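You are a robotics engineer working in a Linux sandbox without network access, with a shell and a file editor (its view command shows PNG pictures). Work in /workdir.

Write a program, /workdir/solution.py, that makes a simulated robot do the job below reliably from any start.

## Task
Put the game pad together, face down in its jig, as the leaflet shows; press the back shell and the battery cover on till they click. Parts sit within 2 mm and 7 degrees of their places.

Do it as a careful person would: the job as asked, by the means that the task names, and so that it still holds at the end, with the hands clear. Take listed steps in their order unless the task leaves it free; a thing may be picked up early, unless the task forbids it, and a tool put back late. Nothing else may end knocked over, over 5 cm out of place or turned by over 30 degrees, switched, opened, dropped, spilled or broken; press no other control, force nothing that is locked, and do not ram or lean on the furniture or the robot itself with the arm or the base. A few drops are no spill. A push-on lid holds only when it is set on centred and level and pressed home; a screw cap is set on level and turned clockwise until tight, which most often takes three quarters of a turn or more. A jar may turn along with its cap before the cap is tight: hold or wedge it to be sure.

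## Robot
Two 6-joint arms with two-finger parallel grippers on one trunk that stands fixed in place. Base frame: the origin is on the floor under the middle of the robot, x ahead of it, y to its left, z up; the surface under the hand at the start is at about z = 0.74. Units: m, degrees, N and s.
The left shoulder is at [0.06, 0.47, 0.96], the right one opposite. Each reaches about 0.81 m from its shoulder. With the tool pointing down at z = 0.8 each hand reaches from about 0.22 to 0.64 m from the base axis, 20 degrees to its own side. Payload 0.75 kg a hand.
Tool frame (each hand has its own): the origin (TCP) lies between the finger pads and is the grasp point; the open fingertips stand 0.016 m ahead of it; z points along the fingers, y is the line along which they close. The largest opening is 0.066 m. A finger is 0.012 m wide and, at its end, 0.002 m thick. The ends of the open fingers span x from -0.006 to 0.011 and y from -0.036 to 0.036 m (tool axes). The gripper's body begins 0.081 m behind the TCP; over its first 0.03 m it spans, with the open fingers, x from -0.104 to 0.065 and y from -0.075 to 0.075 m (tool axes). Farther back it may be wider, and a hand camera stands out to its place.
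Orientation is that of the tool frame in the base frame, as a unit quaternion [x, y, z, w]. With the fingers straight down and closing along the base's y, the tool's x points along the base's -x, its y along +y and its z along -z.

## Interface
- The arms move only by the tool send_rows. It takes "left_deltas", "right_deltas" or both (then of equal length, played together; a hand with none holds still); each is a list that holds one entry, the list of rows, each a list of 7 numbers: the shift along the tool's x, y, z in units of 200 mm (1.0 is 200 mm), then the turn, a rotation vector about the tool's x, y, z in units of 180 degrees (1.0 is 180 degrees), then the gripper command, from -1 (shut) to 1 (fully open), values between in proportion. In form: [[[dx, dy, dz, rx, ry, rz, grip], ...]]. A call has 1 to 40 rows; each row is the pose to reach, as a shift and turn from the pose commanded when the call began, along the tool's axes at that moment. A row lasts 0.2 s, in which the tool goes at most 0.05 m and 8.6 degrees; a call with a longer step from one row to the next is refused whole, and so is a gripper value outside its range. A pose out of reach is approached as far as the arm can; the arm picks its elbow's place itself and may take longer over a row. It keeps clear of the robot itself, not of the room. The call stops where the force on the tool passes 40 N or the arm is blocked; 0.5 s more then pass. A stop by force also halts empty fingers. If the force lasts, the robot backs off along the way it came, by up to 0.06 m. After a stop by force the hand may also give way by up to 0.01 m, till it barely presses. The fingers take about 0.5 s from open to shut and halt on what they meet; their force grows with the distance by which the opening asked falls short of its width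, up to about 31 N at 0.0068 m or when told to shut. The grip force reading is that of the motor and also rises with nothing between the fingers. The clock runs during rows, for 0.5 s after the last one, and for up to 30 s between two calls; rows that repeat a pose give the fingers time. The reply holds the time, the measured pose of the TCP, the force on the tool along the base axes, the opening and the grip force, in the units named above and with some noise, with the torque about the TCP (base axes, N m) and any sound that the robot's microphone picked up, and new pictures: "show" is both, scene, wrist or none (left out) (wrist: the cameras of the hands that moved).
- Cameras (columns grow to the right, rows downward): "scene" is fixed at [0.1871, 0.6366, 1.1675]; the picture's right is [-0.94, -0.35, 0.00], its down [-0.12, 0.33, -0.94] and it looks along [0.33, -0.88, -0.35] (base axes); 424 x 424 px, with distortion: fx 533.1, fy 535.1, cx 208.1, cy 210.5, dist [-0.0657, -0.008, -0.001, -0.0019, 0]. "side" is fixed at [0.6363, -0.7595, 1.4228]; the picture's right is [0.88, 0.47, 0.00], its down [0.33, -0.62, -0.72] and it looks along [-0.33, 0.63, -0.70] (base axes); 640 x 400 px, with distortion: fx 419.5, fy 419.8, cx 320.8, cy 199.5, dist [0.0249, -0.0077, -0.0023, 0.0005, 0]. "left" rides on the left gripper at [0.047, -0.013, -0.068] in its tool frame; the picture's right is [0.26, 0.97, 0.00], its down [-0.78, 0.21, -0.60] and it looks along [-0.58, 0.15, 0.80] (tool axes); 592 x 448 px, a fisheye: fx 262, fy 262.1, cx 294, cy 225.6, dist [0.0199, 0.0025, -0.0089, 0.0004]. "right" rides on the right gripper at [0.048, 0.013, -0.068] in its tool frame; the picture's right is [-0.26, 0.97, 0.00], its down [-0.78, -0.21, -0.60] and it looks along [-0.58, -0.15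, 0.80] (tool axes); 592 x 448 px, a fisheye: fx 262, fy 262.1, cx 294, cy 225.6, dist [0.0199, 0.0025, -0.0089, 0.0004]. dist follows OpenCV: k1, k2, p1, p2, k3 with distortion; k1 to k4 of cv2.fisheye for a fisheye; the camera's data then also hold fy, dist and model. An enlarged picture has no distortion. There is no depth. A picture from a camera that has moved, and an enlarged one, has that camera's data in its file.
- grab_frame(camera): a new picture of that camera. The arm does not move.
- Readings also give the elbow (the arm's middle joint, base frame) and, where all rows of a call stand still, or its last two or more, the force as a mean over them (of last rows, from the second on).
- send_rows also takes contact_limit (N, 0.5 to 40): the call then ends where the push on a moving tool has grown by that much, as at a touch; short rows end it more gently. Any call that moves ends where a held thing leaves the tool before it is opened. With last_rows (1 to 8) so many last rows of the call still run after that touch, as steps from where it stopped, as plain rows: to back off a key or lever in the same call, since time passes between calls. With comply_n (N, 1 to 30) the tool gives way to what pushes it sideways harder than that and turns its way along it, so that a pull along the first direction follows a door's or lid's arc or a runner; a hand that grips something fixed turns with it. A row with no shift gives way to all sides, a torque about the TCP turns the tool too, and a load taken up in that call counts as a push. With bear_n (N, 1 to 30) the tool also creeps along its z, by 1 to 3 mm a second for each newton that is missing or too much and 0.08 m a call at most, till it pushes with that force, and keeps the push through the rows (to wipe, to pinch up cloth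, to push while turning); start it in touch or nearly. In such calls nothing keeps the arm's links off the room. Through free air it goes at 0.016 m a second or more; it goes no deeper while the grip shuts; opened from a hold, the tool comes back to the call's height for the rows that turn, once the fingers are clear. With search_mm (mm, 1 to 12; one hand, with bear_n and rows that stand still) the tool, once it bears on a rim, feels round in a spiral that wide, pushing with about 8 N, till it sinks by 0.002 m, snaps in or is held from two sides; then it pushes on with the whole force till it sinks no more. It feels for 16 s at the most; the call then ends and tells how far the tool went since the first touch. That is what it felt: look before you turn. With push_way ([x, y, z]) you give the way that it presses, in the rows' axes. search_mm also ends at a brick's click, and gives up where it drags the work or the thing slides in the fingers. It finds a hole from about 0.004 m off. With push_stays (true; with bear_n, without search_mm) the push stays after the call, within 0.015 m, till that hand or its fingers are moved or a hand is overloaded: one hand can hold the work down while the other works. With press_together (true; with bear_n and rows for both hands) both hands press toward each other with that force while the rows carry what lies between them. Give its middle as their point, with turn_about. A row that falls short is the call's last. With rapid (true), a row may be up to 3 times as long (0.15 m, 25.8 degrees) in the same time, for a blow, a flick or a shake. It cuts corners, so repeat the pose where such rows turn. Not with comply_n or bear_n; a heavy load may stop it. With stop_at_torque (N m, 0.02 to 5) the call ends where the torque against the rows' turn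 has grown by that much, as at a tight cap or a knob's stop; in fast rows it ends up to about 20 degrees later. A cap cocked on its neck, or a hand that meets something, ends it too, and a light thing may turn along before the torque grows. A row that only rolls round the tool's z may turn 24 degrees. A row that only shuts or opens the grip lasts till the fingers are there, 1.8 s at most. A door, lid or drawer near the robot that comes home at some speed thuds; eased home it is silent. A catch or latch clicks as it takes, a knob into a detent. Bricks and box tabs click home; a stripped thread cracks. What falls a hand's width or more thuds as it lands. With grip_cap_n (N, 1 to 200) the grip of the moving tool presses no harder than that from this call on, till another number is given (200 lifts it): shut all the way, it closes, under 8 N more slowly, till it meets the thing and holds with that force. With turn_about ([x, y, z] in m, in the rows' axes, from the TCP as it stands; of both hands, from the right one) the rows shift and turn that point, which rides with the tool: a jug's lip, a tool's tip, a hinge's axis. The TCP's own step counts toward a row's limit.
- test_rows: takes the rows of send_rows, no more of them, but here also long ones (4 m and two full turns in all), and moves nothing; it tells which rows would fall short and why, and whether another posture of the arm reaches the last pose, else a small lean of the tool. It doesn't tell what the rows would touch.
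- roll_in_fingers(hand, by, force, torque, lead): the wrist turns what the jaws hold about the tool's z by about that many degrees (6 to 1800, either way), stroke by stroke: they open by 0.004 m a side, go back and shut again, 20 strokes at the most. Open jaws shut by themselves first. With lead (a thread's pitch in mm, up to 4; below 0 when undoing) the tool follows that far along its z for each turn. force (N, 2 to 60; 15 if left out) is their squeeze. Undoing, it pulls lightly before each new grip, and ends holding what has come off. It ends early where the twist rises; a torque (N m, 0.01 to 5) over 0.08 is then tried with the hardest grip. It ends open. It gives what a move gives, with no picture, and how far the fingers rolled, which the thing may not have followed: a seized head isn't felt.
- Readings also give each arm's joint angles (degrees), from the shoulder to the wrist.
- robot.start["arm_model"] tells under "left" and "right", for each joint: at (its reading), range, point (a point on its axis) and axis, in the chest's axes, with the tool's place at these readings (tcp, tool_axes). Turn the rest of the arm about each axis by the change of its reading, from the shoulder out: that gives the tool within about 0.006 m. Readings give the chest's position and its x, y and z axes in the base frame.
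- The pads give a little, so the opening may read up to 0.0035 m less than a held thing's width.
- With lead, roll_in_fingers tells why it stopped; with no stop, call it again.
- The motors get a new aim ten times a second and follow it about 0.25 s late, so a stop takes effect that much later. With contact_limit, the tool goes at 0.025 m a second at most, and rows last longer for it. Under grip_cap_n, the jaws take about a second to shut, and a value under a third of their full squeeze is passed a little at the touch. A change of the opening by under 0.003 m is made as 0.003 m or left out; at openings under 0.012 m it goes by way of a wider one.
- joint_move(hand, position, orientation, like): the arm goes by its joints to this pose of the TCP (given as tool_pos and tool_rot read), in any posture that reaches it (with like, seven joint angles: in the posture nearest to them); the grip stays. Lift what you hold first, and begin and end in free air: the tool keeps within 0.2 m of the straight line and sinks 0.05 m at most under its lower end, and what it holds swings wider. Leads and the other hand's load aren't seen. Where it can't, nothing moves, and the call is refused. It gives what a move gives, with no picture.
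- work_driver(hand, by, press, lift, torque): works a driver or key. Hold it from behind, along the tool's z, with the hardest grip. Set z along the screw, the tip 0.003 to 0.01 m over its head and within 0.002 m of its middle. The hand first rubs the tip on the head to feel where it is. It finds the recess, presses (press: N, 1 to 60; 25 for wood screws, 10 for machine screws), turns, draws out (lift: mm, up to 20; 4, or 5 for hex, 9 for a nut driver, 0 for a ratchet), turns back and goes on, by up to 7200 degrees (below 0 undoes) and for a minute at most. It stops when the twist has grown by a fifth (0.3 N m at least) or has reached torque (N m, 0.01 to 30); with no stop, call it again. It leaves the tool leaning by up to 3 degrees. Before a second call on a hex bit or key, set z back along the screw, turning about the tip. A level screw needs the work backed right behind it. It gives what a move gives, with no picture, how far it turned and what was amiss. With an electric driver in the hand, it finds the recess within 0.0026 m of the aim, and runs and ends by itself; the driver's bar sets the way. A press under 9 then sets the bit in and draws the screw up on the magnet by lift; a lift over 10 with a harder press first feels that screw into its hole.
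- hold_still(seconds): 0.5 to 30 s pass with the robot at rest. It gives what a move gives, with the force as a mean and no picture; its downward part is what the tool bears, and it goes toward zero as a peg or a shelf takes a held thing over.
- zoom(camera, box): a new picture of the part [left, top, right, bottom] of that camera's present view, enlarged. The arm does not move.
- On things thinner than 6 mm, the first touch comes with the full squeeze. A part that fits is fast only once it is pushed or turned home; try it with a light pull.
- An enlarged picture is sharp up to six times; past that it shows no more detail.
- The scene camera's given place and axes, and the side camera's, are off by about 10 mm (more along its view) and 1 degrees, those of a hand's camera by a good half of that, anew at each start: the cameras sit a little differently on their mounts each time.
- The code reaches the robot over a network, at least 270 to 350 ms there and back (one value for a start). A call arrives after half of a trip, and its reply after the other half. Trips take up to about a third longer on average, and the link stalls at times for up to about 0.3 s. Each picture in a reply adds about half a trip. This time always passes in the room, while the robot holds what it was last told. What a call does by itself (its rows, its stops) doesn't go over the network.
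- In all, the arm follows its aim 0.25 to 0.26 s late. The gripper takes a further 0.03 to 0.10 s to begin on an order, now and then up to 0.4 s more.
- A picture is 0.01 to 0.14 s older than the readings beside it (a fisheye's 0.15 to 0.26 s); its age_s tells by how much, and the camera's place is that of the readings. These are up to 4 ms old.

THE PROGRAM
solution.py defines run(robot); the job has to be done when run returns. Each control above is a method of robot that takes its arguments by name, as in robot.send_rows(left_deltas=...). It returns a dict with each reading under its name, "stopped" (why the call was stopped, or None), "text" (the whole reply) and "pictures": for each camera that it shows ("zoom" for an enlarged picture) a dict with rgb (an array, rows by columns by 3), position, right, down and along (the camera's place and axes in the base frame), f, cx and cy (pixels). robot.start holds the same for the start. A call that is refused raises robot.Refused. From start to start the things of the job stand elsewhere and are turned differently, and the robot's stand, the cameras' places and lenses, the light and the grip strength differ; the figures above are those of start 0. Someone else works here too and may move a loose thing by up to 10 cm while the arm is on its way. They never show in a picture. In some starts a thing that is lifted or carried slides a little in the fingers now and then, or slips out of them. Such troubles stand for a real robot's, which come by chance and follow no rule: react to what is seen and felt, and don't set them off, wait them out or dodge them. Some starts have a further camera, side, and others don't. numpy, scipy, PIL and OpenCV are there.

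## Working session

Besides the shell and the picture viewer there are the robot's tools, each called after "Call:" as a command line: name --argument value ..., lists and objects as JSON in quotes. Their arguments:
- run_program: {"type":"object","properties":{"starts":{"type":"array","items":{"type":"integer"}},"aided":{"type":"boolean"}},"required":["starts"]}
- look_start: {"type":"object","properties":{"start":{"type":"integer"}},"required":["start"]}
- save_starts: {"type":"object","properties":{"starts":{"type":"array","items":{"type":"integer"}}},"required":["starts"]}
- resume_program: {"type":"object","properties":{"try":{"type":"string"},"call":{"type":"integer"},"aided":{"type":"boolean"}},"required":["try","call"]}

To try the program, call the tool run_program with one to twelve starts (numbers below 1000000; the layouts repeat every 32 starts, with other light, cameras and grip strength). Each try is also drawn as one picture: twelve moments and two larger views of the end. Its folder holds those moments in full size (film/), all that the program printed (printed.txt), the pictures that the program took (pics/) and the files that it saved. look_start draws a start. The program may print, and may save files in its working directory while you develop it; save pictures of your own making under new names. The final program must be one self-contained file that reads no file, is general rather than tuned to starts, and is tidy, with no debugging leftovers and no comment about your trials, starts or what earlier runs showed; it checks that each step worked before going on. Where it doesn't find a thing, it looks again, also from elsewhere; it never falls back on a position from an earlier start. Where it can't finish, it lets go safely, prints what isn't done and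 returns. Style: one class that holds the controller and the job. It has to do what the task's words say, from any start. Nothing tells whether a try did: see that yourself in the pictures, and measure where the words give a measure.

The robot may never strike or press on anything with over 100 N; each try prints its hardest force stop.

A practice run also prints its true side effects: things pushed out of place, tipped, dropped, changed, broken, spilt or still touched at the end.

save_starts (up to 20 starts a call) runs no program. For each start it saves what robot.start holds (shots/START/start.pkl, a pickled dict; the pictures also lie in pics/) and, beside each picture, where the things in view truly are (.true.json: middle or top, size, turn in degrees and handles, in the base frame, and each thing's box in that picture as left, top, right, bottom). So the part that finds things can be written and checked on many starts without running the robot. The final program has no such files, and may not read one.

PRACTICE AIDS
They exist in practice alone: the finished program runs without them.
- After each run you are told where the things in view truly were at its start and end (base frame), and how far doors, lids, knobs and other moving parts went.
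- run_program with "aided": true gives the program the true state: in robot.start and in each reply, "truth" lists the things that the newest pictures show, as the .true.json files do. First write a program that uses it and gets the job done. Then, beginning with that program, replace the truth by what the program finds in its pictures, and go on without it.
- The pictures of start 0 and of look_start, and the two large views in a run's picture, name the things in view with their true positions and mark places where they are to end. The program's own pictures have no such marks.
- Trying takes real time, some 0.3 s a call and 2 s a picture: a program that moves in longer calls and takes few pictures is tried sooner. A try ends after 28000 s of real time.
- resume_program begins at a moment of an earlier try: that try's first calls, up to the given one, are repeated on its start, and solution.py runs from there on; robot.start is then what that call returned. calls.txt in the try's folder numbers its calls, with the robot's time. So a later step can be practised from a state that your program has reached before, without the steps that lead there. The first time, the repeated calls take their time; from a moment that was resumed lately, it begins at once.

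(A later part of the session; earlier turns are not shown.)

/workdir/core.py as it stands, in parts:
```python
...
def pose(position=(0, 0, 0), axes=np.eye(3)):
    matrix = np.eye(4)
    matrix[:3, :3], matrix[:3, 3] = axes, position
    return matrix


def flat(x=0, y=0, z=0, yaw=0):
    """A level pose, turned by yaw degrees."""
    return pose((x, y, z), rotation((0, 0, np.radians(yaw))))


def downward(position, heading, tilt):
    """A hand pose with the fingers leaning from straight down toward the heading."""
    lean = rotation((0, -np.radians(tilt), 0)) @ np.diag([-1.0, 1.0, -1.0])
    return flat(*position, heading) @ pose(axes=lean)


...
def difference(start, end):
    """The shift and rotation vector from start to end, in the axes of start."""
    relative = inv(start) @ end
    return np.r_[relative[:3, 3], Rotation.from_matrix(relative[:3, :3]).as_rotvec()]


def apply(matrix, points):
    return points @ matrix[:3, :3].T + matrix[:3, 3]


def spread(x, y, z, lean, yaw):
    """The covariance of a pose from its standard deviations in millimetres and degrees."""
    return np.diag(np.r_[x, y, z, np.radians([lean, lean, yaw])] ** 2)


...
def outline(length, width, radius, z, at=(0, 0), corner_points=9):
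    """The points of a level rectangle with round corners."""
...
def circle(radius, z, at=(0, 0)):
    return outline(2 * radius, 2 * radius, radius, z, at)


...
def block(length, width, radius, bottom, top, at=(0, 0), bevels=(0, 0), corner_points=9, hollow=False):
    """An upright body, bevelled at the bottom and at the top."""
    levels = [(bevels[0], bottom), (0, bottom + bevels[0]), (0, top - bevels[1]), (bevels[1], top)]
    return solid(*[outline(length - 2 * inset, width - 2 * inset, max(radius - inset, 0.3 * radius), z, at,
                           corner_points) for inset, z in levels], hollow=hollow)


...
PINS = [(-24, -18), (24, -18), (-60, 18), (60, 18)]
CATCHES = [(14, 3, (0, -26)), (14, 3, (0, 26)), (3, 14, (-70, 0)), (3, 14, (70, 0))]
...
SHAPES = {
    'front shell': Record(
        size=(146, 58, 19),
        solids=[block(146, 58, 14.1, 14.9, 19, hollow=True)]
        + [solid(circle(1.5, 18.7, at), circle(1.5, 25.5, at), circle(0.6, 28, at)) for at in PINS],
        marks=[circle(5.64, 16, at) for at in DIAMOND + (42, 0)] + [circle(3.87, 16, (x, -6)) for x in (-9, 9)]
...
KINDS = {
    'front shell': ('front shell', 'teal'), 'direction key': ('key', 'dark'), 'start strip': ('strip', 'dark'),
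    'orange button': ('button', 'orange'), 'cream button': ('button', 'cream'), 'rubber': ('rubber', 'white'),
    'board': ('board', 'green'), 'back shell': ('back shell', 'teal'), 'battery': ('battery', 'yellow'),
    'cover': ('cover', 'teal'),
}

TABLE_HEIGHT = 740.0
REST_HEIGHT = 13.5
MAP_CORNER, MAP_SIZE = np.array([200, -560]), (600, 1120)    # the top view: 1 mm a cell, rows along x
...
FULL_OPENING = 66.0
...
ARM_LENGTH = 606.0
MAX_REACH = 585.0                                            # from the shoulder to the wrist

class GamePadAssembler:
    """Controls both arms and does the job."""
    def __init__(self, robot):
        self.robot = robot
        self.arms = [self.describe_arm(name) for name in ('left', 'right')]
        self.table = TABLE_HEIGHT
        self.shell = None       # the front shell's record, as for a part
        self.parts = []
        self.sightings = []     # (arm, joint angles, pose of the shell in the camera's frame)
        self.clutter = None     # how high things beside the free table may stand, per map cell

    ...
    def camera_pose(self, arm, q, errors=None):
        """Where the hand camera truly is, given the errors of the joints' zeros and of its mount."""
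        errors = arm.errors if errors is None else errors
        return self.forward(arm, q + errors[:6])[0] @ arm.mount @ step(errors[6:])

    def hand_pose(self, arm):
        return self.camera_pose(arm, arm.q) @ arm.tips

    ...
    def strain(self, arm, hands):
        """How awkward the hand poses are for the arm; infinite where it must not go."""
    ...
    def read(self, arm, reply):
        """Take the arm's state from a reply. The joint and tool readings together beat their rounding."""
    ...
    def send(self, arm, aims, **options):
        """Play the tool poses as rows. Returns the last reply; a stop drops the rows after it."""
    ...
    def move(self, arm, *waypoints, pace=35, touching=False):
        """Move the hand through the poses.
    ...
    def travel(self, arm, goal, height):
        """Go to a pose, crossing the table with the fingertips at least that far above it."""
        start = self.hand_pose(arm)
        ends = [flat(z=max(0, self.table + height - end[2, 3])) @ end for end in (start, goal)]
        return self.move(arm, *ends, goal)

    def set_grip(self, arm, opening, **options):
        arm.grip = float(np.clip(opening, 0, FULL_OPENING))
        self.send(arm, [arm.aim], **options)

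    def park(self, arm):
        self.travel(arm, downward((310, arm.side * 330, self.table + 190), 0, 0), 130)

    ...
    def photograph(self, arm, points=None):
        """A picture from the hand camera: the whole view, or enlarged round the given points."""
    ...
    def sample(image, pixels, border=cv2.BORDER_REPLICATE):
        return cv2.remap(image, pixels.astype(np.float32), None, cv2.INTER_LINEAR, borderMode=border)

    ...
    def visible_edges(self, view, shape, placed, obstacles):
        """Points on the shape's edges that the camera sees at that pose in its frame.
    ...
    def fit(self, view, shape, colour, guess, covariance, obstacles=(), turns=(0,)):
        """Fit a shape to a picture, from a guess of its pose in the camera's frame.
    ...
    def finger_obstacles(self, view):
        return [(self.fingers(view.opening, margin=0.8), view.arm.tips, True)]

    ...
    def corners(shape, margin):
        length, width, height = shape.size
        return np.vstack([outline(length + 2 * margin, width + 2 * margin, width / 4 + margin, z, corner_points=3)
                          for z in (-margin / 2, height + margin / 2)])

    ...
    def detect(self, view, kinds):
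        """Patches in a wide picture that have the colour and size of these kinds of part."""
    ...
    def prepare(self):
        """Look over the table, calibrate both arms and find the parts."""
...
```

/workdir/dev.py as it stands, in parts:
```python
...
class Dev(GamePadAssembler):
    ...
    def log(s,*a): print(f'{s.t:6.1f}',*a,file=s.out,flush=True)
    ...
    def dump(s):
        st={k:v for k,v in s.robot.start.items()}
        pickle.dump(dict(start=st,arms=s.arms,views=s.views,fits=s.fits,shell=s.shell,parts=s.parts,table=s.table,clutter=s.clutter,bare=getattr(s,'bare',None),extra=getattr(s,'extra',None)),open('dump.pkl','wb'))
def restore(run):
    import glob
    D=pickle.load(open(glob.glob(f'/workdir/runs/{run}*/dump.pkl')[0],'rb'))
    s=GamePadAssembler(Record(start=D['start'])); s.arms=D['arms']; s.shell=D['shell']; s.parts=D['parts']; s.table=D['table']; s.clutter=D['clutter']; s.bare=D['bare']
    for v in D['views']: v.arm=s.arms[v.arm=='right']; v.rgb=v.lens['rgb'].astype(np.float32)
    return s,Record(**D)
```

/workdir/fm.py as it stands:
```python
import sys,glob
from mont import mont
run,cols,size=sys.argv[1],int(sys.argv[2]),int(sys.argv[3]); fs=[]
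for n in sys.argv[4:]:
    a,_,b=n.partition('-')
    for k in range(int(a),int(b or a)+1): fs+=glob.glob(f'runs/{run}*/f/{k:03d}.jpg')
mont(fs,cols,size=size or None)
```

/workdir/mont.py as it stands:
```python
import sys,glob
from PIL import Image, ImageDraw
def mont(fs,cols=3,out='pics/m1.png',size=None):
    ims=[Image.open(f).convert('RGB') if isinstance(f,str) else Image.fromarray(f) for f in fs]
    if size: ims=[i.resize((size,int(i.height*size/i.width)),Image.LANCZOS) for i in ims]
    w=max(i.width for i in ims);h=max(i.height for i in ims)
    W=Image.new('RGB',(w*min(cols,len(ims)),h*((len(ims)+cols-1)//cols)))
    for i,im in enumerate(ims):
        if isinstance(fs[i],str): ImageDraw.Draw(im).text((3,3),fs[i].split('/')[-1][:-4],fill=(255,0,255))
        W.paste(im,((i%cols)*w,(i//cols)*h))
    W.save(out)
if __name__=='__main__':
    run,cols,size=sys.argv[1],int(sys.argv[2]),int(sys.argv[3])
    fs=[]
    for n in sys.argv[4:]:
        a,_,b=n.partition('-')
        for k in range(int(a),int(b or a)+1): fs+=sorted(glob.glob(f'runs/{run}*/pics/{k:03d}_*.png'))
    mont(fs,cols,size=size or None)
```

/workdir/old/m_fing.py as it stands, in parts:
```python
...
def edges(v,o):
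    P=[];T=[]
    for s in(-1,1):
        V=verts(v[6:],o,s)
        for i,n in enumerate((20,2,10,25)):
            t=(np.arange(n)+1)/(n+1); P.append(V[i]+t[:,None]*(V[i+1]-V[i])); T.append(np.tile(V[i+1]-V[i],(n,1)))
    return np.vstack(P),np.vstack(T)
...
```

```bash
cd /workdir && python - <<'E'
s=open('core.py').read()
s=s.replace('''TABLE_HEIGHT = 740.0
''','''# The jig with the front shell in it, from the outside in, for keeping the fingers clear.
JIG = [outline(193.5, 79.2, 2, 4.8), outline(158.8, 70.8, 18, 14.9), outline(146, 58, 14, 19), outline(142, 54, 12, 16),
       *[outline(length, width, 0.5, 23, at) for length, width, at in CATCHES], *[circle(1.5, 28, at) for at in PINS]]

# How each shape may be gripped: the heights of the fingertips in its frame (the first is preferred)
# and the grips, each as the hand's heading, the width between the fingers and a shift along the heading.
ALL_ROUND = range(0, 360, 15)
GRIPS = {
    'button': ((8, 9.2), [(heading, 13, 0) for heading in ALL_ROUND]),
    'key': ((7.8, 9.2), [(heading, 31, 0) for heading in ALL_ROUND]),
    'strip': ((6.8, 8.2), [(0, 11, 0), (90, 32, 0), (180, 11, 0), (270, 32, 0)]),
    'rubber': ((-2, 0), [(heading, 44, shift) for heading in (0, 90, 180, 270) for shift in (0, -8)]),
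    'board': ((-2, 0), [(heading, 46, shift) for heading in (0, 180) for shift in (18, -18, -35)]),
    'back shell': ((6,), [(heading, 58, shift) for heading in (0, 180) for shift in (0, -15, -30)]),
    'battery': ((4.5,), [(0, 25, 0), (90, 41, 0), (180, 25, 0), (270, 41, 0)]),
    'cover': ((5,), [(0, 34, 0), (90, 50, 0), (180, 34, 0), (270, 50, 0)]),
}

# The leaflet's steps: the part, what it goes onto, its seat there, the turns at which it fits
# and how far above the seat it begins to engage.
STEPS = [Record(kind=kind, base=base, seat=seat, turns=turns, entry=entry) for kind, base, seat, turns, entry in [
    ('direction key', 'front shell', flat(-42, 0, 7.5), (0, 90, 180, 270), 8.5),
    ('start strip', 'front shell', flat(0, -6, 7.8), (0, 180), 8.2),
    ('orange button', 'front shell', flat(30, 0, 7.4), ALL_ROUND, 8.6),
    ('orange button', 'front shell', flat(42, -12, 7.4), ALL_ROUND, 8.6),
    ('cream button', 'front shell', flat(42, 12, 7.4), ALL_ROUND, 8.6),
    ('cream button', 'front shell', flat(54, 0, 7.4), ALL_ROUND, 8.6),
    ('rubber', 'front shell', flat(-42, 0, 19), (0, 180), 9),
    ('rubber', 'front shell', flat(42, 0, 19), (90, 270), 9),
    ('board', 'front shell', flat(0, 0, 23), (0,), 5),
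    ('back shell', 'front shell', flat(0, 0, 19), (0, 180), 4.5),
    ('battery', 'back shell', flat(0, 0, 13.9), (0, 180), 4.1),
    ('cover', 'back shell', flat(0, 0, 13.7), (0, 180), 9),
]]

TABLE_HEIGHT = 740.0
''')
s=s.replace("        self.parts = []\n        self.sightings","        self.parts = []         # the loose ones\n        self.fitted = []\n        self.sightings")
s+='''
    # ------------------------------------------------------------------------ planning

    @staticmethod
    def map_cells(points):
        return np.clip(np.rint(points[..., :2] - MAP_CORNER).astype(int), 0, np.subtract(MAP_SIZE, 1))

    def height_map(self, without, margin):
        """How high things stand above the table, widened by the margin, with one part left out."""
        heights = self.clutter.astype(np.float32)
        bodies = [apply(self.shell.pose, points) for points in JIG]
        others = [apply(part.pose, body.points) for part in self.fitted + self.parts if part is not without
                  for body in part.shape.solids]
        for index, points in enumerate(bodies + others):
            layer = cv2.fillConvexPoly(np.zeros(MAP_SIZE, np.uint8), cv2.convexHull(self.map_cells(points)[:, ::-1].astype(np.int32)), 1) > 0
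            top = points[:, 2].max() - self.table
            heights[layer] = top if index < len(bodies) else np.maximum(heights[layer], top)
        return cv2.dilate(heights, cv2.getStructuringElement(cv2.MORPH_ELLIPSE, (2 * margin + 1,) * 2))

    def needed_lift(self, heights, hands, closed, opened):
        """How much higher the hand would have to be to touch nothing, between these two openings."""
        back, across = np.reshape(np.meshgrid([0, 3, 7, 12, 20, 35, 60], np.linspace(0, 1, 5)), (2, -1))
        x = 5 + 0.194 * back - across * (10 + 0.536 * back)
        fingers = [(x, side * (opened / 2 + 1.5 + 0.46 * back), -back) for side in (1, -1)]
        fingers += [(x[back == 0], np.full(5, side * closed / 2), np.zeros(5)) for side in (1, -1)]
        body = [(x, y, -97) for x in (-104, -50, 0, 65) for y in (-75, -35, 0, 35, 75)] + [(60, y, -80) for y in (-25, 0, 25)]
        points = np.einsum('...ij,nj->...ni', hands[..., :3, :3], np.vstack([np.hstack(fingers).T, body])) + hands[..., None, :3, 3]
        cells = self.map_cells(points)
        return (heights[cells[..., 0], cells[..., 1]] + self.table - points[..., 2]).max(-1)

    @staticmethod
    def grips(kind):
        """The ways to hold a part: the hand's pose in the part's frame, and what speaks against each."""
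        levels, sides = GRIPS[KINDS[kind][0]]
        grips = []
        for level in levels:
            for heading, width, shift in sides:
                for tilt in range(0, 45, 5):
                    ahead = shift - 5 + 0.12 * tilt + 5 * np.cos(np.radians(tilt))
                    hand = flat(yaw=heading) @ downward((ahead, 0, level + 5 * np.sin(np.radians(tilt))), 0, tilt)
                    cost = ((tilt - 10) / 15) ** 2 + (shift / 20) ** 2 + 3 * (level != levels[0])
                    grips.append(Record(hand=hand, width=width, level=level, cost=cost))
        return grips

    def lifts(self, heights, hands, grips, gap):
        """needed_lift for hand poses whose last index runs over the grips."""
        widths = np.array([grip.width for grip in grips])
        lifts = np.zeros(hands.shape[:-2])
        for width in set(widths):
            chosen = widths == width
            lifts[..., chosen] = self.needed_lift(heights, hands[..., chosen, :, :], width, min(width + gap, FULL_OPENING))
        return lifts

    def spare_places(self, part):
        """Poses on the bare table where the part can be laid down to be gripped anew."""
        free = ndimage.distance_transform_edt(self.bare & (self.height_map(part, 0) < 1))
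        turns = [0] if part.shape is SHAPES['button'] else ALL_ROUND
        places = [flat(x, y, self.table, yaw) for x in range(270, 500, 20) for y in range(-280, 300, 20)
                  if free[tuple(np.subtract((x, y), MAP_CORNER))] > part.shape.size[1] * 0.7 + 14 for yaw in turns]
        places = np.array(places).reshape(-1, 4, 4)
        rims = np.einsum('pij,nj->pni', places[:, :3, :3], outline(*part.shape.size[:2], 1, 0)) + places[:, None, :3, 3]
        cells = self.map_cells(rims)
        return places[free[cells[..., 0], cells[..., 1]].min(1) > 12]

    def plan(self, part, task):
        """The best arm and grip for the part, and where to take it: to its seat or to a spare place."""
        grips = self.grips(part.kind)
        hands, costs = np.array([grip.hand for grip in grips]), np.array([grip.cost for grip in grips])
        near, wide = self.height_map(part, 1), self.height_map(part, 5)
        seats = np.array([self.base_of(task).pose @ task.seat @ flat(yaw=turn) for turn in task.turns])
        picks, puts = part.pose @ hands, seats[:, None] @ hands
        crowding = [self.lifts(heights, picks, grips, PICK_GAP) for heights in (near, wide)]
        pick_costs = np.where(crowding[0] > 1, np.inf, costs + crowding[1].clip(0, 6))
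        drop = self.lifts(near, puts, grips, RELEASE_GAP).clip(0)
        put_costs = np.where(drop > task.entry - 2.5, np.inf, 0.5 * drop + 0.1 * self.lifts(wide, puts, grips, RELEASE_GAP).clip(0))
        picking = np.array([pick_costs + self.strain(arm, picks) for arm in self.arms])
        putting = np.array([put_costs + self.strain(arm, puts) for arm in self.arms])
        direct = picking[:, None] + putting
        arm, seat, grip = np.unravel_index(direct.argmin(), direct.shape)
        best = Record(cost=direct.min(), arm=self.arms[arm], grip=grips[grip], turn=task.turns[seat], spare=None)
        if best.cost > RELAY_COST:
            places = self.spare_places(part)
            levels = np.array([grip.level for grip in grips])
            resting = np.array([self.strain(arm, places[:, None] @ hands) for arm in self.arms]) + (levels < 0) * 2
            first = resting + picking[:, None]
            second = resting + np.where(levels < 0, np.inf, costs + putting.min(1))[:, None]
            totals = first.min((0, 2), initial=np.inf) + second.min((0, 2), initial=np.inf) + RELAY_COST
            if totals.min(initial=np.inf) < best.cost:
                place = totals.argmin()
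                arm, grip = np.unravel_index(first[:, place].argmin(), picking.shape)
                best = Record(cost=totals.min(), arm=self.arms[arm], grip=grips[grip], spare=places[place])
        return best

    def base_of(self, task):
        return next(part for part in [self.shell, *self.fitted] if part.kind == task.base)

    # ------------------------------------------------------------------------ close looks

    def cross_turn(self, view, placed, obstacles):
        """By how many degrees to turn the key so that the cross under its disc lies on sharp edges."""
        image = cv2.GaussianBlur(np.sqrt(view.rgb / view.rgb.mean() * 30000), (0, 0), 1.2).mean(2)
        turns, scores = np.arange(-45, 45), []
        for turn in turns:
            points, pixels, normals, _ = self.visible_edges(view, SHAPES['key'], placed @ flat(yaw=turn), obstacles)
            low = points[:, 2] < 7.5
            scores.append(0)
            if low.any():
                levels = self.sample(image, pixels[low, None] + np.c_[-4:5:2] * normals[low, None])
                sharpness = np.abs(levels @ (0, -1, 0, 1, 0)) - np.abs(levels @ (-1, 1, 0, -1, 1))
                scores[-1] = (np.sqrt(sharpness.clip(0, 9)) - 1).sum()
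        return turns[np.argmax(scores)]

    def surroundings(self, part, camera):
        """The bodies that may hide a part, with their poses in the camera's frame."""
        others = [other for other in [self.shell, *self.fitted, *self.parts]
                  if other is not part and norm(other.pose[:3, 3] - part.pose[:3, 3]) < 150]
        obstacles = [(other.shape.solids, inv(camera) @ other.pose, False) for other in others]
        if part is not self.shell:
            obstacles.append(([FLOOR], inv(camera) @ self.shell.pose, False))
        return obstacles

    def inspect(self, arm, part, doubt, turns=(0,), around=None):
        """Look closely at a part and bring its pose up to date. Returns whether it is there."""
        if around is None:
            around = apply(part.pose, self.corners(part.shape, 3 + 2 * np.sqrt(doubt[0, 0])))
        view = self.photograph(arm, around)
        camera = self.camera_pose(arm, view.q)
        obstacles = self.finger_obstacles(view) + self.surroundings(part, camera)
        result = self.fit(view, part.shape, part.colour, inv(camera) @ part.pose, doubt, obstacles, turns)
        if part.kind == 'direction key' and doubt[5, 5] > np.radians(2) ** 2:
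            turned = result.pose @ flat(yaw=self.cross_turn(view, result.pose, obstacles))
            result = self.fit(view, part.shape, part.colour, turned, spread(0.5, 0.5, 0.5, 0.3, 0.5), obstacles)
        found = result.match > 0.6 and result.tone > 0.4
        if found:
            part.pose = camera @ result.pose
        return found

    # ------------------------------------------------------------------------ handling

    def clear_way(self, arm):
        for other in self.arms:
            if other is not arm and other.side * self.hand_pose(other)[1, 3] < 300:
                self.park(other)

    def approach(self, arm, goal, point, across, upright):
        """Come down onto a pose until the point that rides with the hand is within the tolerances."""
        carried, offset = apply(inv(goal), point), np.zeros(3)
        for attempt in range(10):
            aim = pose(offset) @ goal
            self.move(arm, flat(z=6) @ aim)
            self.move(arm, aim, pace=3)
            error = apply(self.hand_pose(arm), carried) - point
            if max(norm(error[:2]) / across, abs(error[2]) / upright) < 1 + attempt / 6:
                return True
            offset -= 0.6 * error.clip(-2, 2)
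        return False

    def look_at(self, part, task):
        """Go to a loose part and find its exact pose. Returns the plan for it, or None if it is gone."""
        plan = self.plan(part, task)
        self.clear_way(plan.arm)
        hand = part.pose @ plan.grip.hand
        self.travel(plan.arm, flat(z=35 + part.shape.size[0] / 4) @ hand, 50)
        turns = {'rubber': (0, 90), 'board': (0, 180)}.get(part.kind, (0,))
        if self.inspect(plan.arm, part, spread(4, 4, 1.5, 0.4, 6), turns):
            return self.plan(part, task)

    def pick_up(self, part, plan):
        """Grip the part and lift it. Returns whether it is in the hand."""
        arm, grip = plan.arm, plan.grip
        self.clear_way(arm)
        self.set_grip(arm, grip.width + PICK_GAP)
        above = flat(z=part.shape.size[2] - grip.level + 5)
        self.travel(arm, above @ part.pose @ grip.hand, 50)
        if not self.inspect(arm, part, spread(2, 2, 1, 0.4, 1.5 + 2 * (part.kind == 'direction key'))):
            return False
        goal = part.pose @ grip.hand
        self.approach(arm, goal, goal[:3, 3], 0.9, 0.6)
        if not self.inspect(arm, part, spread(1, 1, 1, 0.4, 1)):
            self.move(arm, flat(z=40) @ goal)
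            return False
        held = inv(self.hand_pose(arm)) @ part.pose
        self.set_grip(arm, 0, grip_cap_n=GRIP_FORCE)
        held[1, 3] = inv(grip.hand)[1, 3]
        arm.held = held
        self.move(arm, flat(z=15) @ self.hand_pose(arm), pace=5)
        return self.still_holds(arm, part, grip)

    def still_holds(self, arm, part, grip):
        """Check on the part in the hand, and note how it sits there."""
        part.pose = self.hand_pose(arm) @ arm.held
        if abs(arm.opening - grip.width + 1) > 4 or not self.inspect(arm, part, spread(1.5, 1.5, 1.5, 3, 3)):
            return False
        arm.held = inv(self.hand_pose(arm)) @ part.pose
        return True

    def release(self, arm, grip):
        self.set_grip(arm, grip.width + RELEASE_GAP)
        self.send(arm, [arm.aim] * 3)
        self.move(arm, flat(z=22) @ self.hand_pose(arm), pace=5)
        self.set_grip(arm, FULL_OPENING)

    def lay_down(self, part, plan):
        """Lay the held part on its spare place."""
        arm = plan.arm
        self.travel(arm, flat(z=8) @ plan.spare @ inv(arm.held), 50)
        if self.still_holds(arm, part, plan.grip):
            goal = plan.spare @ inv(arm.held)
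            lift = max(0, self.needed_lift(self.height_map(part, 0), goal, plan.grip.width, plan.grip.width))
            self.move(arm, flat(z=lift - 0.5) @ goal, pace=3, touching=True)
            part.pose = plan.spare
            self.release(arm, plan.grip)

    def insert(self, part, task, plan):
        """Carry the held part to its seat and let go once it has engaged."""
        arm, base = plan.arm, self.base_of(task)
        seat = task.seat @ flat(yaw=plan.turn)
        hover = flat(z=task.entry + 7)
        self.travel(arm, hover @ base.pose @ seat @ inv(arm.held), 50)
        for _ in range(8):
            if not self.still_holds(arm, part, plan.grip):
                return False
            self.inspect(arm, base, spread(1, 1, 1, 0.2, 0.3), around=apply(base.pose @ seat, self.corners(part.shape, 25)))
            target = base.pose @ seat
            goal = target @ inv(arm.held)
            lift = max(0, self.needed_lift(self.height_map(part, 1), goal, plan.grip.width, plan.grip.width + RELEASE_GAP))
            mouth = flat(z=task.entry + 1.5)
            self.approach(arm, mouth @ goal, (mouth @ target)[:3, 3], 0.5, 1.2)
            self.move(arm, flat(z=lift) @ goal, pace=2, touching=True)
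            part.pose = self.hand_pose(arm) @ arm.held
            if self.still_holds(arm, part, plan.grip) and (inv(target) @ part.pose)[2, 3] < task.entry - 2:
                self.release(arm, plan.grip)
                part.pose = target
                return True
            self.move(arm, hover @ goal, pace=5)
        return False

    def misfit(self, arm, part, task):
        """How far the part is from its seat: the shift and rotation vector."""
        base = self.base_of(task)
        seat = inv(base.pose) @ part.pose
        self.inspect(arm, base, spread(1, 1, 1, 0.2, 0.3), around=apply(part.pose, self.corners(part.shape, 25)))
        part.pose = base.pose @ seat
        if self.inspect(arm, part, spread(1, 1, 1.5, 3, 1.5)):
            return difference(base.pose @ seat, part.pose)

    def install(self, task):
        for _ in range(6):
            part = next(part for part in self.parts if part.kind == task.kind)
            plan = self.look_at(part, task)
            if plan is None or not self.pick_up(part, plan):
                self.search(part)
            elif plan.spare is not None:
                self.lay_down(part, plan)
            elif self.insert(part, task, plan):
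                self.misfit(plan.arm, part, task)
                self.parts = [other for other in self.parts if other is not part]
                self.fitted.append(part)
                return
            else:
                break
        raise RuntimeError(f'the {task.kind} is not in its place')

    def search(self, part):
        arm = min(self.arms, key=lambda arm: norm(self.hand_pose(arm)[:3, 3] - part.pose[:3, 3]))
        self.set_grip(arm, FULL_OPENING)
        self.move(arm, flat(z=90) @ self.hand_pose(arm))
        others = [other for other in [self.shell, *self.parts] if other is not part]
        for seen in self.detect(self.photograph(arm), [part.kind]):
            if all(norm(seen.pose[:2, 3] - other.pose[:2, 3]) > 12 for other in others):
                part.pose = seen.pose
                return
'''
s=s.replace("MAX_REACH = 585.0  ","PICK_GAP, RELEASE_GAP = 9.0, 5.0                             # how much wider than a part the fingers open\nGRIP_FORCE = 12\nRELAY_COST = 9.0\nMAX_REACH = 585.0  ")
s=s.replace("# How each shape may be gripped","FLOOR = block(146, 58, 14, 1, 16)\n\n# How each shape may be gripped")
open('core.py','w').write(s)
E
cat >> dev.py <<'E'
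def fmt(p):
    return f'[{p[0,3]:.1f} {p[1,3]:.1f} {p[2,3]:.1f} y{np.degrees(np.arctan2(p[1,0],p[0,0])):.1f} t{np.degrees(np.arccos(min(1,p[2,2]))):.1f}]'
def _plan(s,part,task):
    t=time.time(); p=GamePadAssembler.plan(s,part,task); h=p.grip.hand
    s.log('PLAN',part.kind,fmt(part.pose),p.arm.name,f'c{p.cost:.1f} w{p.grip.width} l{p.grip.level} tilt{np.degrees(np.arccos(min(1,-h[2,2]))):.0f} off',h[:2,3].round(0),'spare '+fmt(p.spare) if p.spare is not None else f'turn {p.turn}',f'{time.time()-t:.1f}s'); return p
Dev.plan=_plan
def _wrap(name,show):
    def f(s,*a,**k):
        r=getattr(GamePadAssembler,name)(s,*a,**k); s.log(name.upper(),*show(s,r,*a)); return r
    setattr(Dev,name,f)
_wrap('set_grip',lambda s,r,arm,o:(o,'->',arm.opening,s.reply[arm.name+'_grip_force']))
_wrap('still_holds',lambda s,r,arm,part,g:(r,round(arm.opening,1),'in grip',difference(inv(g.hand),arm.held)*[1,1,1,57.3,57.3,57.3],fmt(inv(s.shell.pose)@part.pose)))
_wrap('misfit',lambda s,r,arm,part,t:(part.kind,None if r is None else r*[1,1,1,57.3,57.3,57.3]))
_wrap('insert',lambda s,r,*a:(r,))
_wrap('pick_up',lambda s,r,*a:(r,))
_wrap('search',lambda s,r,p:(p.kind,fmt(p.pose)))
E
cat > t5.py <<'E'
from dev import *
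for run in ('014_start0','014_start2'):
    s,D=restore(run); s.fitted=[]; s.log=lambda *a:print(*a)
    for p in s.parts: p.shape=SHAPES[KINDS[p.kind][0]]
    for task in STEPS:
        c=[p for p in s.parts if p.kind==task.kind]
        if not c: print('none',task.kind); continue
        p=c[0]; pl=Dev.plan(s,p,task)
        if pl.spare is not None: p.pose=pl.spare; pl=Dev.plan(s,p,task)
        p.pose=s.base_of(task).pose@task.seat; s.parts=[q for q in s.parts if q is not p]; s.fitted.append(p)
E
python t5.py
```

```text
PLAN direction key [444.7 -336.5 740.8 y-76.5 t0.0] right c0.5 w31 l7.8 tilt10 off [-1.  1.] turn 0 0.1s
PLAN start strip [298.0 8.6 740.8 y22.6 t0.0] right c1.5 w11 l6.8 tilt10 off [1. 0.] turn 180 0.0s
PLAN orange button [442.2 -267.4 740.8 y-45.7 t0.0] right c0.6 w13 l8 tilt10 off [0. 1.] turn 30 0.4s
PLAN orange button [391.6 -102.1 740.8 y-45.0 t0.0] right c0.9 w13 l8 tilt10 off [0. 1.] turn 75 0.3s
PLAN cream button [341.4 -79.8 740.8 y-40.5 t0.0] right c1.0 w13 l8 tilt10 off [0. 1.] turn 330 0.3s
PLAN cream button [395.4 -188.0 740.8 y45.0 t0.0] right c1.8 w13 l8 tilt10 off [1. 0.] turn 90 0.4s
PLAN rubber [491.4 122.4 754.8 y-27.2 t0.0] left c14.7 w44 l-2 tilt10 off [1. 0.] spare [310.0 0.0 740.8 y-90.0 t0.0] 0.5s
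PLAN rubber [310.0 0.0 740.8 y-90.0 t0.0] right c3.6 w44 l0 tilt15 off [-2.  0.] turn 0 0.1s
PLAN rubber [455.9 55.1 754.8 y-26.6 t0.0] right c7.2 w44 l-2 tilt25 off [-0. -5.] turn 90 0.1s
PLAN board [529.0 60.9 754.8 y-117.0 t0.0] right c28.5 w46 l-2 tilt35 off [32. -0.] spare [350.0 80.0 740.8 y-120.0 t0.0] 0.3s
PLAN board [350.0 80.0 740.8 y-120.0 t0.0] right c5.6 w46 l0 tilt20 off [16. -0.] turn 0 0.0s
PLAN back shell [558.2 -348.5 740.8 y77.9 t0.0] right c1.1 w58 l6 tilt10 off [1. 0.] turn 180 0.0s
PLAN battery [362.0 -415.6 740.8 y23.6 t0.0] right c8.4 w41 l4.5 tilt0 off [0. 0.] turn 0 0.0s
PLAN cover [344.3 -277.4 740.8 y-59.9 t0.0] right c0.8 w50 l5 tilt5 off [0. 1.] turn 0 0.0s
PLAN direction key [342.7 -74.6 740.7 y-61.1 t0.0] right c3.4 w31 l7.8 tilt25 off [-2.  2.] turn 0 0.1s
PLAN start strip [601.2 85.3 740.7 y66.2 t0.0] left c16.9 w32 l6.8 tilt35 off [-0. -3.] spare [370.0 -80.0 740.7 y45.0 t0.0] 0.3s
PLAN start strip [370.0 -80.0 740.7 y45.0 t0.0] right c2.8 w11 l6.8 tilt20 off [2. 0.] turn 180 0.0s
PLAN orange button [398.2 -107.0 740.7 y-46.5 t0.0] right c0.9 w13 l8 tilt15 off [0. 2.] turn 15 0.4s
PLAN orange button [360.7 -11.3 740.7 y45.0 t0.0] right c0.9 w13 l8 tilt15 off [2. 0.] turn 150 0.3s
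PLAN cream button [395.5 32.6 740.7 y-43.9 t0.0] right c1.8 w13 l8 tilt25 off [-1.  2.] turn 75 0.3s
PLAN cream button [290.4 -116.9 740.7 y-90.0 t0.0] right c1.8 w13 l8 tilt15 off [-1.  1.] turn 300 0.4s
PLAN rubber [474.1 145.7 754.7 y7.1 t0.0] left c6.1 w44 l-2 tilt25 off [-5.  0.] turn 0 0.1s
PLAN rubber [462.6 220.6 754.7 y-83.7 t0.0] left c15.2 w44 l-2 tilt10 off [1. 0.] spare [370.0 20.0 740.7 y-45.0 t0.0] 0.3s
PLAN rubber [370.0 20.0 740.7 y-45.0 t0.0] right c3.8 w44 l0 tilt15 off [-0. -6.] turn 90 0.1s
PLAN board [530.0 191.2 754.7 y-83.1 t0.0] left c11.5 w46 l-2 tilt30 off [-32.   0.] turn 0 0.2s
PLAN back shell [403.8 -242.2 740.7 y-10.8 t0.0] right c3.7 w58 l6 tilt15 off [-13.   0.] turn 180 0.0s
PLAN battery [361.6 127.0 740.7 y73.9 t0.0] right c6.4 w25 l4.5 tilt35 off [3. 0.] turn 180 0.0s
PLAN cover [590.3 -317.8 740.7 y-13.9 t0.0] right c2.6 w34 l5 tilt25 off [3. 0.] turn 180 0.0s
```

```bash
cd /workdir && cat > solution.py <<'E'
import sys
sys.path.insert(0,'/workdir')
from dev import *
def run(robot):
    s=Dev(robot)
    try:
        s.prepare()
        for p in s.parts: s.log(p.kind,p.pose[:3,3],p.doubt)
        for task in STEPS: s.log('=====',task.kind); s.install(task)
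    except RuntimeError as e: print(e)
    finally: s.dump()
E
```

```text
(no output)
```

Call:
run_program --starts '[0]'

```text
start 0: the program ran to its end; ended at 315 s after 161 calls; force stops 0; side effects: none; picture: runs/015_start0/film.png
truly, at the start (base frame, m): orange pad button middle [0.443, -0.268, 0.746], turned 130.0 degrees; cream pad button middle [0.396, -0.19, 0.746], turned 77.0 degrees; cream pad button middle [0.342, -0.079, 0.746], turned -178.0 degrees; orange pad button middle [0.392, -0.101, 0.746], turned 5.0 degrees; direction key middle [0.445, -0.337, 0.746], turned -120.0 degrees; start key strip middle [0.298, 0.009, 0.745], turned 23.0 degrees; contact rubber middle [0.492, 0.122, 0.756], turned -117.0 degrees; contact rubber middle [0.457, 0.054, 0.756], turned -117.0 degrees; pad circuit board middle [0.529, 0.06, 0.758], turned -117.0 degrees; battery pack middle [0.362, -0.416, 0.744], turned 24.0 degrees; back shell middle [0.558, -0.349, 0.749], turned 78.0 degrees; battery cover middle [0.345, -0.277, 0.746], turned -60.0 degrees; front shell middle [0.475, -0.15, 0.759], turned -90.0 degrees; ribbed rest middle [0.502, 0.074, 0.747], turned -117.0 degrees; alcohol bottle middle [0.375, -0.532, 0.783], turned -80.0 degrees; polish bottle middle [0.3, -0.532, 0.776], turned -95.0 degrees
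truly, at the end (base frame, m): orange pad button middle [0.443, -0.268, 0.746], turned 130.0 degrees; cream pad button middle [0.396, -0.19, 0.746], turned 77.0 degrees; cream pad button middle [0.342, -0.079, 0.746], turned -178.0 degrees; orange pad button middle [0.392, -0.101, 0.746], turned 5.0 degrees; direction key middle [0.475, -0.108, 0.753], turned -89.0 degrees; start key strip middle [0.297, 0.015, 0.745], turned 26.0 degrees; contact rubber middle [0.492, 0.122, 0.756], turned -117.0 degrees; contact rubber middle [0.457, 0.054, 0.756], turned -117.0 degrees; pad circuit board middle [0.529, 0.06, 0.758], turned -117.0 degrees; battery pack middle [0.362, -0.416, 0.744], turned 24.0 degrees; back shell middle [0.558, -0.349, 0.749], turned 78.0 degrees; battery cover middle [0.345, -0.277, 0.746], turned -60.0 degrees; yellow lead middle [0.372, 0.331, 0.743]; yellow plug middle [0.484, 0.297, 0.746], turned -90.0 degrees; polish bottle middle [0.3, -0.532, 0.776], turned -95.0 degrees; alcohol bottle middle [0.375, -0.532, 0.783], turned -80.0 degrees
a pose is out of reach
```

```bash
cd /workdir && sed -n '/=====/,$p' runs/015_start0/log.txt | cut -c1-170
```

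```text
 170.8 ===== direction key
 170.8 PLAN direction key [445.0 -337.0 740.4 y-45.0 t0.0] right c0.5 w31 l7.8 tilt10 off [1. 1.] turn 90 0.1s
 181.1   mv r [ 446. -337.  792.] err [1.32 0.26 0.3 ] [-0.03  0.11  0.19] F [2.9, 1.4, 0.1] rch 375
 181.1 fit17 v36 key m0.97 t1.00 d [ 0.09 -0.11  0.47] [ 0.15 -0.05  1.96]
 181.1 fit18 v36 key m0.99 t1.00 d [-0.03 -0.02  0.02] [-0.06  0.07  0.2 ]
 181.1 PLAN direction key [444.9 -337.1 740.9 y-30.8 t0.1] right c0.4 w31 l7.8 tilt10 off [1. 1.] turn 90 0.1s
 183.2 SET_GRIP 40.0 -> 40.099999999999994 0.0
 185.4   mv r [ 446. -337.  758.] err [-0.19  1.13 -0.34] [-0.05  0.19 -0.04] F [0.0, -0.7, -0.8] rch 371
 185.4 fit19 v37 key m0.95 t1.00 d [ 0.24 -0.17  0.06] [-0.07  0.07  0.05]
 185.4 fit20 v37 key m0.95 t1.00 d [-0.01  0.01  0.  ] [ 0.08  0.05 -0.76]
 188.0   mv r [ 446. -337.  756.] err [-0.69  0.06 -0.95] [0.1  0.03 0.24] F [0.6, 0.0, -0.8] rch 370
 190.0   mv r [ 446. -337.  750.] err [0.84 0.2  0.37] [ 0.09 -0.05  0.16] F [2.8, 2.3, -0.9] rch 371
 190.0 fit21 v38 key m0.98 t1.00 d [ 0.03 -0.04 -0.01] [-0.08 -0.08 -0.22]
 192.0 SET_GRIP 0 -> 30.0 11.6
 194.5   mv r [ 447. -337.  765.] err [ 1.39  0.47 -1.83] [ 0.   -0.02 -0.04] F [5.8, 3.1, -2.4] rch 373
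 194.5 fit22 v39 key m1.00 t1.00 d [-0.08  0.07  0.06] [ 0.09 -0.42 -0.1 ]
 194.5 fit23 v39 key m1.00 t1.00 d [-0.  0.  0.] [ 0.01  0.01 -0.01]
 194.5 STILL_HOLDS True 30.0 in grip [-0.45 -0.61 -0.41 -0.06 -0.41 -0.07] [186.7 -27.9 13.6 y59.3 t0.4]
 194.5 PICK_UP True
 199.3   mv r [ 476. -107.  772.] err [-0.93 -0.23  0.59] [ 0.15  0.07 -0.13] F [2.6, 2.5, -0.3] rch 515
 199.3 fit24 v40 key m0.97 t0.75 d [-0.37  0.59  0.42] [0.36 0.15 0.32]
 199.3 fit25 v40 key m0.95 t0.75 d [-0.01 -0.    0.01] [0.01 0.01 0.04]
 199.3 STILL_HOLDS True 30.0 in grip [-0.6  -0.63 -0.22  0.19 -0.21  0.26] [-42.3 -1.3 24.0 y90.5 t0.2]
 199.3 fit26 v41 front shell m0.97 t0.95 d [0.13 0.04 0.02] [-0.04 -0.03 -0.01]
 202.6   mv r [ 476. -107.  773.] err [-0.61 -0.58 -0.02] [ 0.04  0.15 -0.07] F [2.8, 2.8, -1.0] rch 516
 204.9   mv r [ 476. -107.  767.] err [-0.09 -1.06 -0.83] [ 0.18  0.16 -0.01] F [2.9, 1.6, -0.3] rch 516
 206.6   mv r [ 476. -106.  773.] err [ 0.16 -0.69 -1.7 ] [-0.12  0.19  0.04] F [-3.2, -2.4, -1.7] rch 517
 208.6   mv r [ 476. -106.  767.] err [-0.11 -0.99 -1.89] [0.02 0.24 0.13] F [-5.5, -6.3, -2.2] rch 517
 211.4   mv r [ 476. -107.  757.] err [2.11 2.28 7.39] [ 0.01 -0.74  0.07] F [7.9, 7.2, 5.0] rch 516
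 211.4 fit27 v42 key m0.93 t0.71 d [-0.94  0.25  0.51] [-0.41  0.51 -0.37]
 211.4 fit28 v42 key m0.93 t0.71 d [ 0. -0.  0.] [ 0.01 -0.   -0.02]
 211.4 STILL_HOLDS True 30.0 in grip [-0.77 -0.86  0.22 -0.38  0.24 -0.1 ] [-44.6 1.2 15.9 y89.5 t0.1]
 214.4   mv r [ 476. -107.  772.] err [ 0.19  0.04 -1.31] [ 0.06 -0.23 -0.11] F [7.9, 8.2, -2.1] rch 516
 214.4 fit29 v43 key m0.69 t0.78 d [-1.62 -0.03  1.84] [-3.34  4.13  2.01]
 214.4 fit30 v43 key m0.70 t0.78 d [-0.04 -0.03  0.05] [-0.05 -0.   -0.02]
 214.4 STILL_HOLDS True 30.0 in grip [-1.82 -1.56  1.74 -3.9   4.29  1.93] [-41.8 -1.6 24.0 y91.6 t5.8]
 214.4 fit31 v44 front shell m0.97 t1.00 d [ 0.09  0.26 -0.1 ] [ 0.01 -0.04 -0.02]
 217.7   mv r [ 477. -107.  771.] err [1.25 0.89 0.41] [-0.12 -0.21 -0.14] F [7.0, 8.0, -1.8] rch 495
 219.9   mv r [ 477. -107.  765.] err [-0.14  0.12  0.03] [ 0.06 -0.28 -0.1 ] F [-1.3, -2.9, -1.1] rch 493
 222.7   mv r [ 477. -107.  758.] err [1.82 1.82 6.86] [-0.05 -0.64 -0.17] F [-0.5, -0.3, 2.7] rch 495
 222.7 fit32 v45 key m0.91 t0.52 d [-0.25  0.36 -0.64] [-0.57  0.67 -2.21]
 222.7 fit33 v45 key m0.88 t0.52 d [ 0.01  0.01 -0.01] [ 0.01 -0.   -0.02]
 222.7 STILL_HOLDS True 30.0 in grip [-1.61 -1.63  0.52 -4.69  4.82 -0.27] [-44.2 1.6 16.5 y88.0 t0.2]
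 225.3   mv r [ 477. -107.  770.] err [ 0.35 -0.2  -0.09] [0.05 0.05 0.1 ] F [1.3, 1.8, -0.9] rch 495
 225.3 fit34 v46 key m0.93 t0.62 d [-0.26  0.27  0.46] [0.16 0.2  0.3 ]
 225.3 fit35 v46 key m0.91 t0.62 d [ 0.   -0.01 -0.  ] [-0.04 -0.    0.69]
 225.3 STILL_HOLDS True 30.0 in grip [-1.71 -1.62  0.61 -4.58  5.08 -0.3 ] [-42.1 0.4 22.2 y87.7 t1.0]
 225.3 fit36 v47 front shell m0.95 t0.97 d [-0.34 -0.12 -0.04] [-0.01  0.06  0.07]
 228.4   mv r [ 477. -106.  772.] err [-0.1   0.17  0.62] [-0.08 -0.07  0.33] F [0.7, 2.1, -1.7] rch 490
 230.6   mv r [ 477. -106.  766.] err [-0.79  0.12 -1.28] [ 0.02  0.2  -0.02] F [2.3, 2.8, -2.0] rch 491
 232.2   mv r [ 477. -106.  773.] err [0.53 0.5  0.87] [ 0.16 -0.17 -0.19] F [0.6, 0.1, -3.1] rch 491
 234.5   mv r [ 477. -106.  767.] err [-0.75 -0.1  -0.04] [-0.13 -0.03 -0.13] F [-2.3, -2.2, -1.9] rch 490
 237.3   mv r [ 477. -106.  758.] err [ 0.39 -0.78  0.65] [-0.04  0.09 -0.03] F [-2.0, -2.6, -0.8] rch 490
 237.3 fit37 v48 key m0.96 t1.00 d [ 0.57  1.3  -0.51] [-1.72  2.24  0.86]
 237.3 fit38 v48 key m0.95 t1.00 d [ 0.04  0.02 -0.04] [0.02 0.   0.05]
 237.3 STILL_HOLDS True 30.0 in grip [-0.58 -0.9  -0.32 -5.47  8.04 13.54] [-42.5 1.0 9.3 y103.9 t2.9]
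 239.4 SET_GRIP 36.0 -> 36.0 0.1
 243.7   mv r [ 478. -107.  781.] err [ 0.1   1.09 -0.5 ] [-0.18  0.04 -0.07] F [8.1, 8.4, -1.7] rch 492
 244.9 SET_GRIP 66.0 -> 66.0 0.0
 244.9 INSERT True
 244.9 fit39 v49 front shell m0.93 t1.00 d [ 0.33 -0.04 -0.1 ] [0.03 0.   0.01]
 244.9 fit40 v50 key m0.94 t1.00 d [ 0.6   0.5  -0.74] [-1.85  2.59  0.26]
 244.9 MISFIT direction key [ 0.6   0.5  -0.74 -1.85  2.59  0.26]
 244.9 ===== start strip
 244.9 PLAN start strip [298.0 8.7 740.4 y22.6 t0.0] right c1.5 w11 l6.8 tilt10 off [1. 0.] turn 180 0.1s
 250.0   mv r [299.   9. 791.] err [0.84 0.21 0.62] [-0.02  0.03  0.23] F [-0.4, -1.5, -1.8] rch 510
 250.0 fit41 v51 strip m1.00 t1.00 d [-0.82 -0.79  0.2 ] [0.17 1.   0.06]
 250.0 PLAN start strip [297.6 7.6 740.6 y22.7 t1.0] right c1.5 w11 l6.8 tilt10 off [1. 0.] turn 180 0.1s
 253.7 SET_GRIP 20.0 -> 19.7 0.0
 255.9   mv r [299.   8. 757.] err [ 0.57 -0.89  1.67] [ 0.14 -0.12  0.22] F [-5.4, -9.2, -1.1] rch 508
 255.9 fit42 v52 strip m0.96 t1.00 d [-0.15 -0.06 -0.08] [-0.03  0.18 -0.06]
 258.3   mv r [299.   8. 754.] err [-0.11 -0.42 -0.41] [ 0.13  0.1  -0.18] F [0.6, 2.0, -1.1] rch 509
 260.3   mv r [299.   8. 748.] err [-0.94 -2.   -3.16] [ 0.29  0.33 -0.1 ] F [-3.0, -7.3, -1.7] rch 508
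 262.0   mv r [299.   9. 755.] err [-0.04 -0.   -1.68] [0.15 0.06 0.03] F [1.9, 6.6, -0.8] rch 511
 264.0   mv r [299.   9. 749.] err [-0.64  0.09 -0.15] [-0.11  0.01  0.03] F [1.2, 2.0, -0.8] rch 510
 265.6   mv r [299.   8. 755.] err [ 0.12 -0.17 -1.07] [ 0.12 -0.12 -0.04] F [-0.7, -0.5, -2.9] rch 509
 267.6   mv r [299.   8. 749.] err [-0.81  1.12  0.03] [-0.21  0.05 -0.08] F [-2.1, -4.0, -1.8] rch 510
 269.3   mv r [299.   7. 754.] err [-0.36  0.1  -0.11] [ 0.09 -0.04  0.18] F [2.3, 6.4, -1.0] rch 509
 271.5   mv r [299.   7. 748.] err [ 0.28 -0.52  1.57] [ 0.07 -0.03 -0.01] F [0.3, 1.1, -0.6] rch 508
 273.4   mv r [299.   8. 753.] err [1.37 1.1  0.59] [-0.28 -0.22 -0.01] F [0.8, 1.8, -2.1] rch 509
 275.6   mv r [299.   8. 747.] err [ 0.16  0.09 -0.78] [-0.05 -0.07  0.08] F [2.0, 7.8, -1.0] rch 509
 277.2   mv r [299.   8. 754.] err [ 0.1   0.7  -0.45] [-0.24 -0.04 -0.2 ] F [4.6, 10.0, -1.7] rch 509
 279.3   mv r [299.   8. 748.] err [-0.4   0.07  0.66] [-0.11  0.05 -0.07] F [-5.1, -9.3, -0.7] rch 509
 279.3 fit43 v53 strip m0.93 t1.00 d [ 0.28 -0.15 -0.25] [-0.14 -0.1   0.01]
 281.6 SET_GRIP 0 -> 3.6 12.2
 283.9 STOP stopped in row 1 (right hand): the held thing left the tool; the commanded pose is now the measured one
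 283.9   mv r [300.   8. 765.] err [ -0.31   0.59 -14.17] [-0.12 -0.02  0.03] F [1.8, -0.2, 0.0] rch 509
 283.9 STILL_HOLDS False 0.0 in grip [ 0.74  0.   -1.44 -0.26 -0.16 -0.08] [-158.8 -176.3 1.6 y112.7 t0.9]
 283.9 PICK_UP False
 285.3 SET_GRIP 66.0 -> 66.0 0.1
 287.6   mv r [299.   9. 841.] err [-0.85 -0.46  0.3 ] [-0.11 -0.07  0.05] F [1.6, 3.1, -0.1] rch 517
 287.6 SEARCH start strip [298.8 8.6 741.8 y22.6 t0.9]
 287.6 PLAN start strip [298.8 8.6 741.8 y22.6 t0.9] right c1.5 w11 l6.8 tilt10 off [1. 0.] turn 180 0.1s
 290.9   mv r [300.   9. 792.] err [0.05 0.74 1.94] [-0.04 -0.01  0.23] F [0.9, 3.5, -0.6] rch 513
 290.9 fit44 v55 strip m0.57 t0.68 d [-0.1   6.46  0.39] [0.   0.09 3.2 ]
 292.5 SET_GRIP 66.0 -> 66.0 0.1
 294.8   mv r [300.  10. 884.] err [-1.1  -0.44  0.41] [-0.21 -0.14  0.04] F [4.2, 9.4, 2.2] rch 527
 294.8 SEARCH start strip [298.8 8.6 741.8 y22.6 t0.9]
 294.8 PLAN start strip [298.8 8.6 741.8 y22.6 t0.9] right c1.5 w11 l6.8 tilt10 off [1. 0.] turn 180 0.1s
 298.1   mv r [300.   9. 792.] err [ 0.69 -1.   -0.12] [ 0.05  0.03 -0.01] F [-1.0, -2.3, -1.7] rch 512
 298.1 fit45 v57 strip m0.52 t0.70 d [-0.4   6.52  0.38] [0.06 0.07 3.35]
 299.8 SET_GRIP 66.0 -> 66.0 0.0
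 302.0   mv r [300.   8. 883.] err [-0.7  -0.03 -2.93] [ 0.12  0.2  -0.02] F [5.8, 13.4, 0.0] rch 527
 302.0 SEARCH start strip [298.8 8.6 741.8 y22.6 t0.9]
 302.0 PLAN start strip [298.8 8.6 741.8 y22.6 t0.9] right c1.5 w11 l6.8 tilt10 off [1. 0.] turn 180 0.1s
 305.4   mv r [300.   9. 792.] err [-0.74 -0.56  0.26] [0.04 0.04 0.01] F [0.8, 3.8, -1.2] rch 511
 305.4 fit46 v59 strip m0.54 t0.72 d [-0.67  6.37  0.22] [-0.01 -0.02  3.34]
 307.1 SET_GRIP 66.0 -> 66.0 0.1
 309.3   mv r [299.   9. 883.] err [-0.71 -0.03 -0.73] [-0.06 -0.05  0.14] F [4.7, 11.5, 0.4] rch 526
 309.3 SEARCH start strip [629.4 25.3 740.4 y86.2 t0.0]
 309.3 PLAN start strip [629.4 25.3 740.4 y86.2 t0.0] left cinf w11 l6.8 tilt0 off [0. 0.] turn 0 0.4s
 315.2   mv r [ 310. -330.  930.] err [-0.71 -0.57  1.47] [ 0.05 -0.14 -0.03] F [-1.5, 0.6, -1.2] rch 341
```

```bash
cd /workdir && python fm.py 015 4 450 22 24 27 29 32 37 40 39 42 43 44 45
```

```text
(no output)
```

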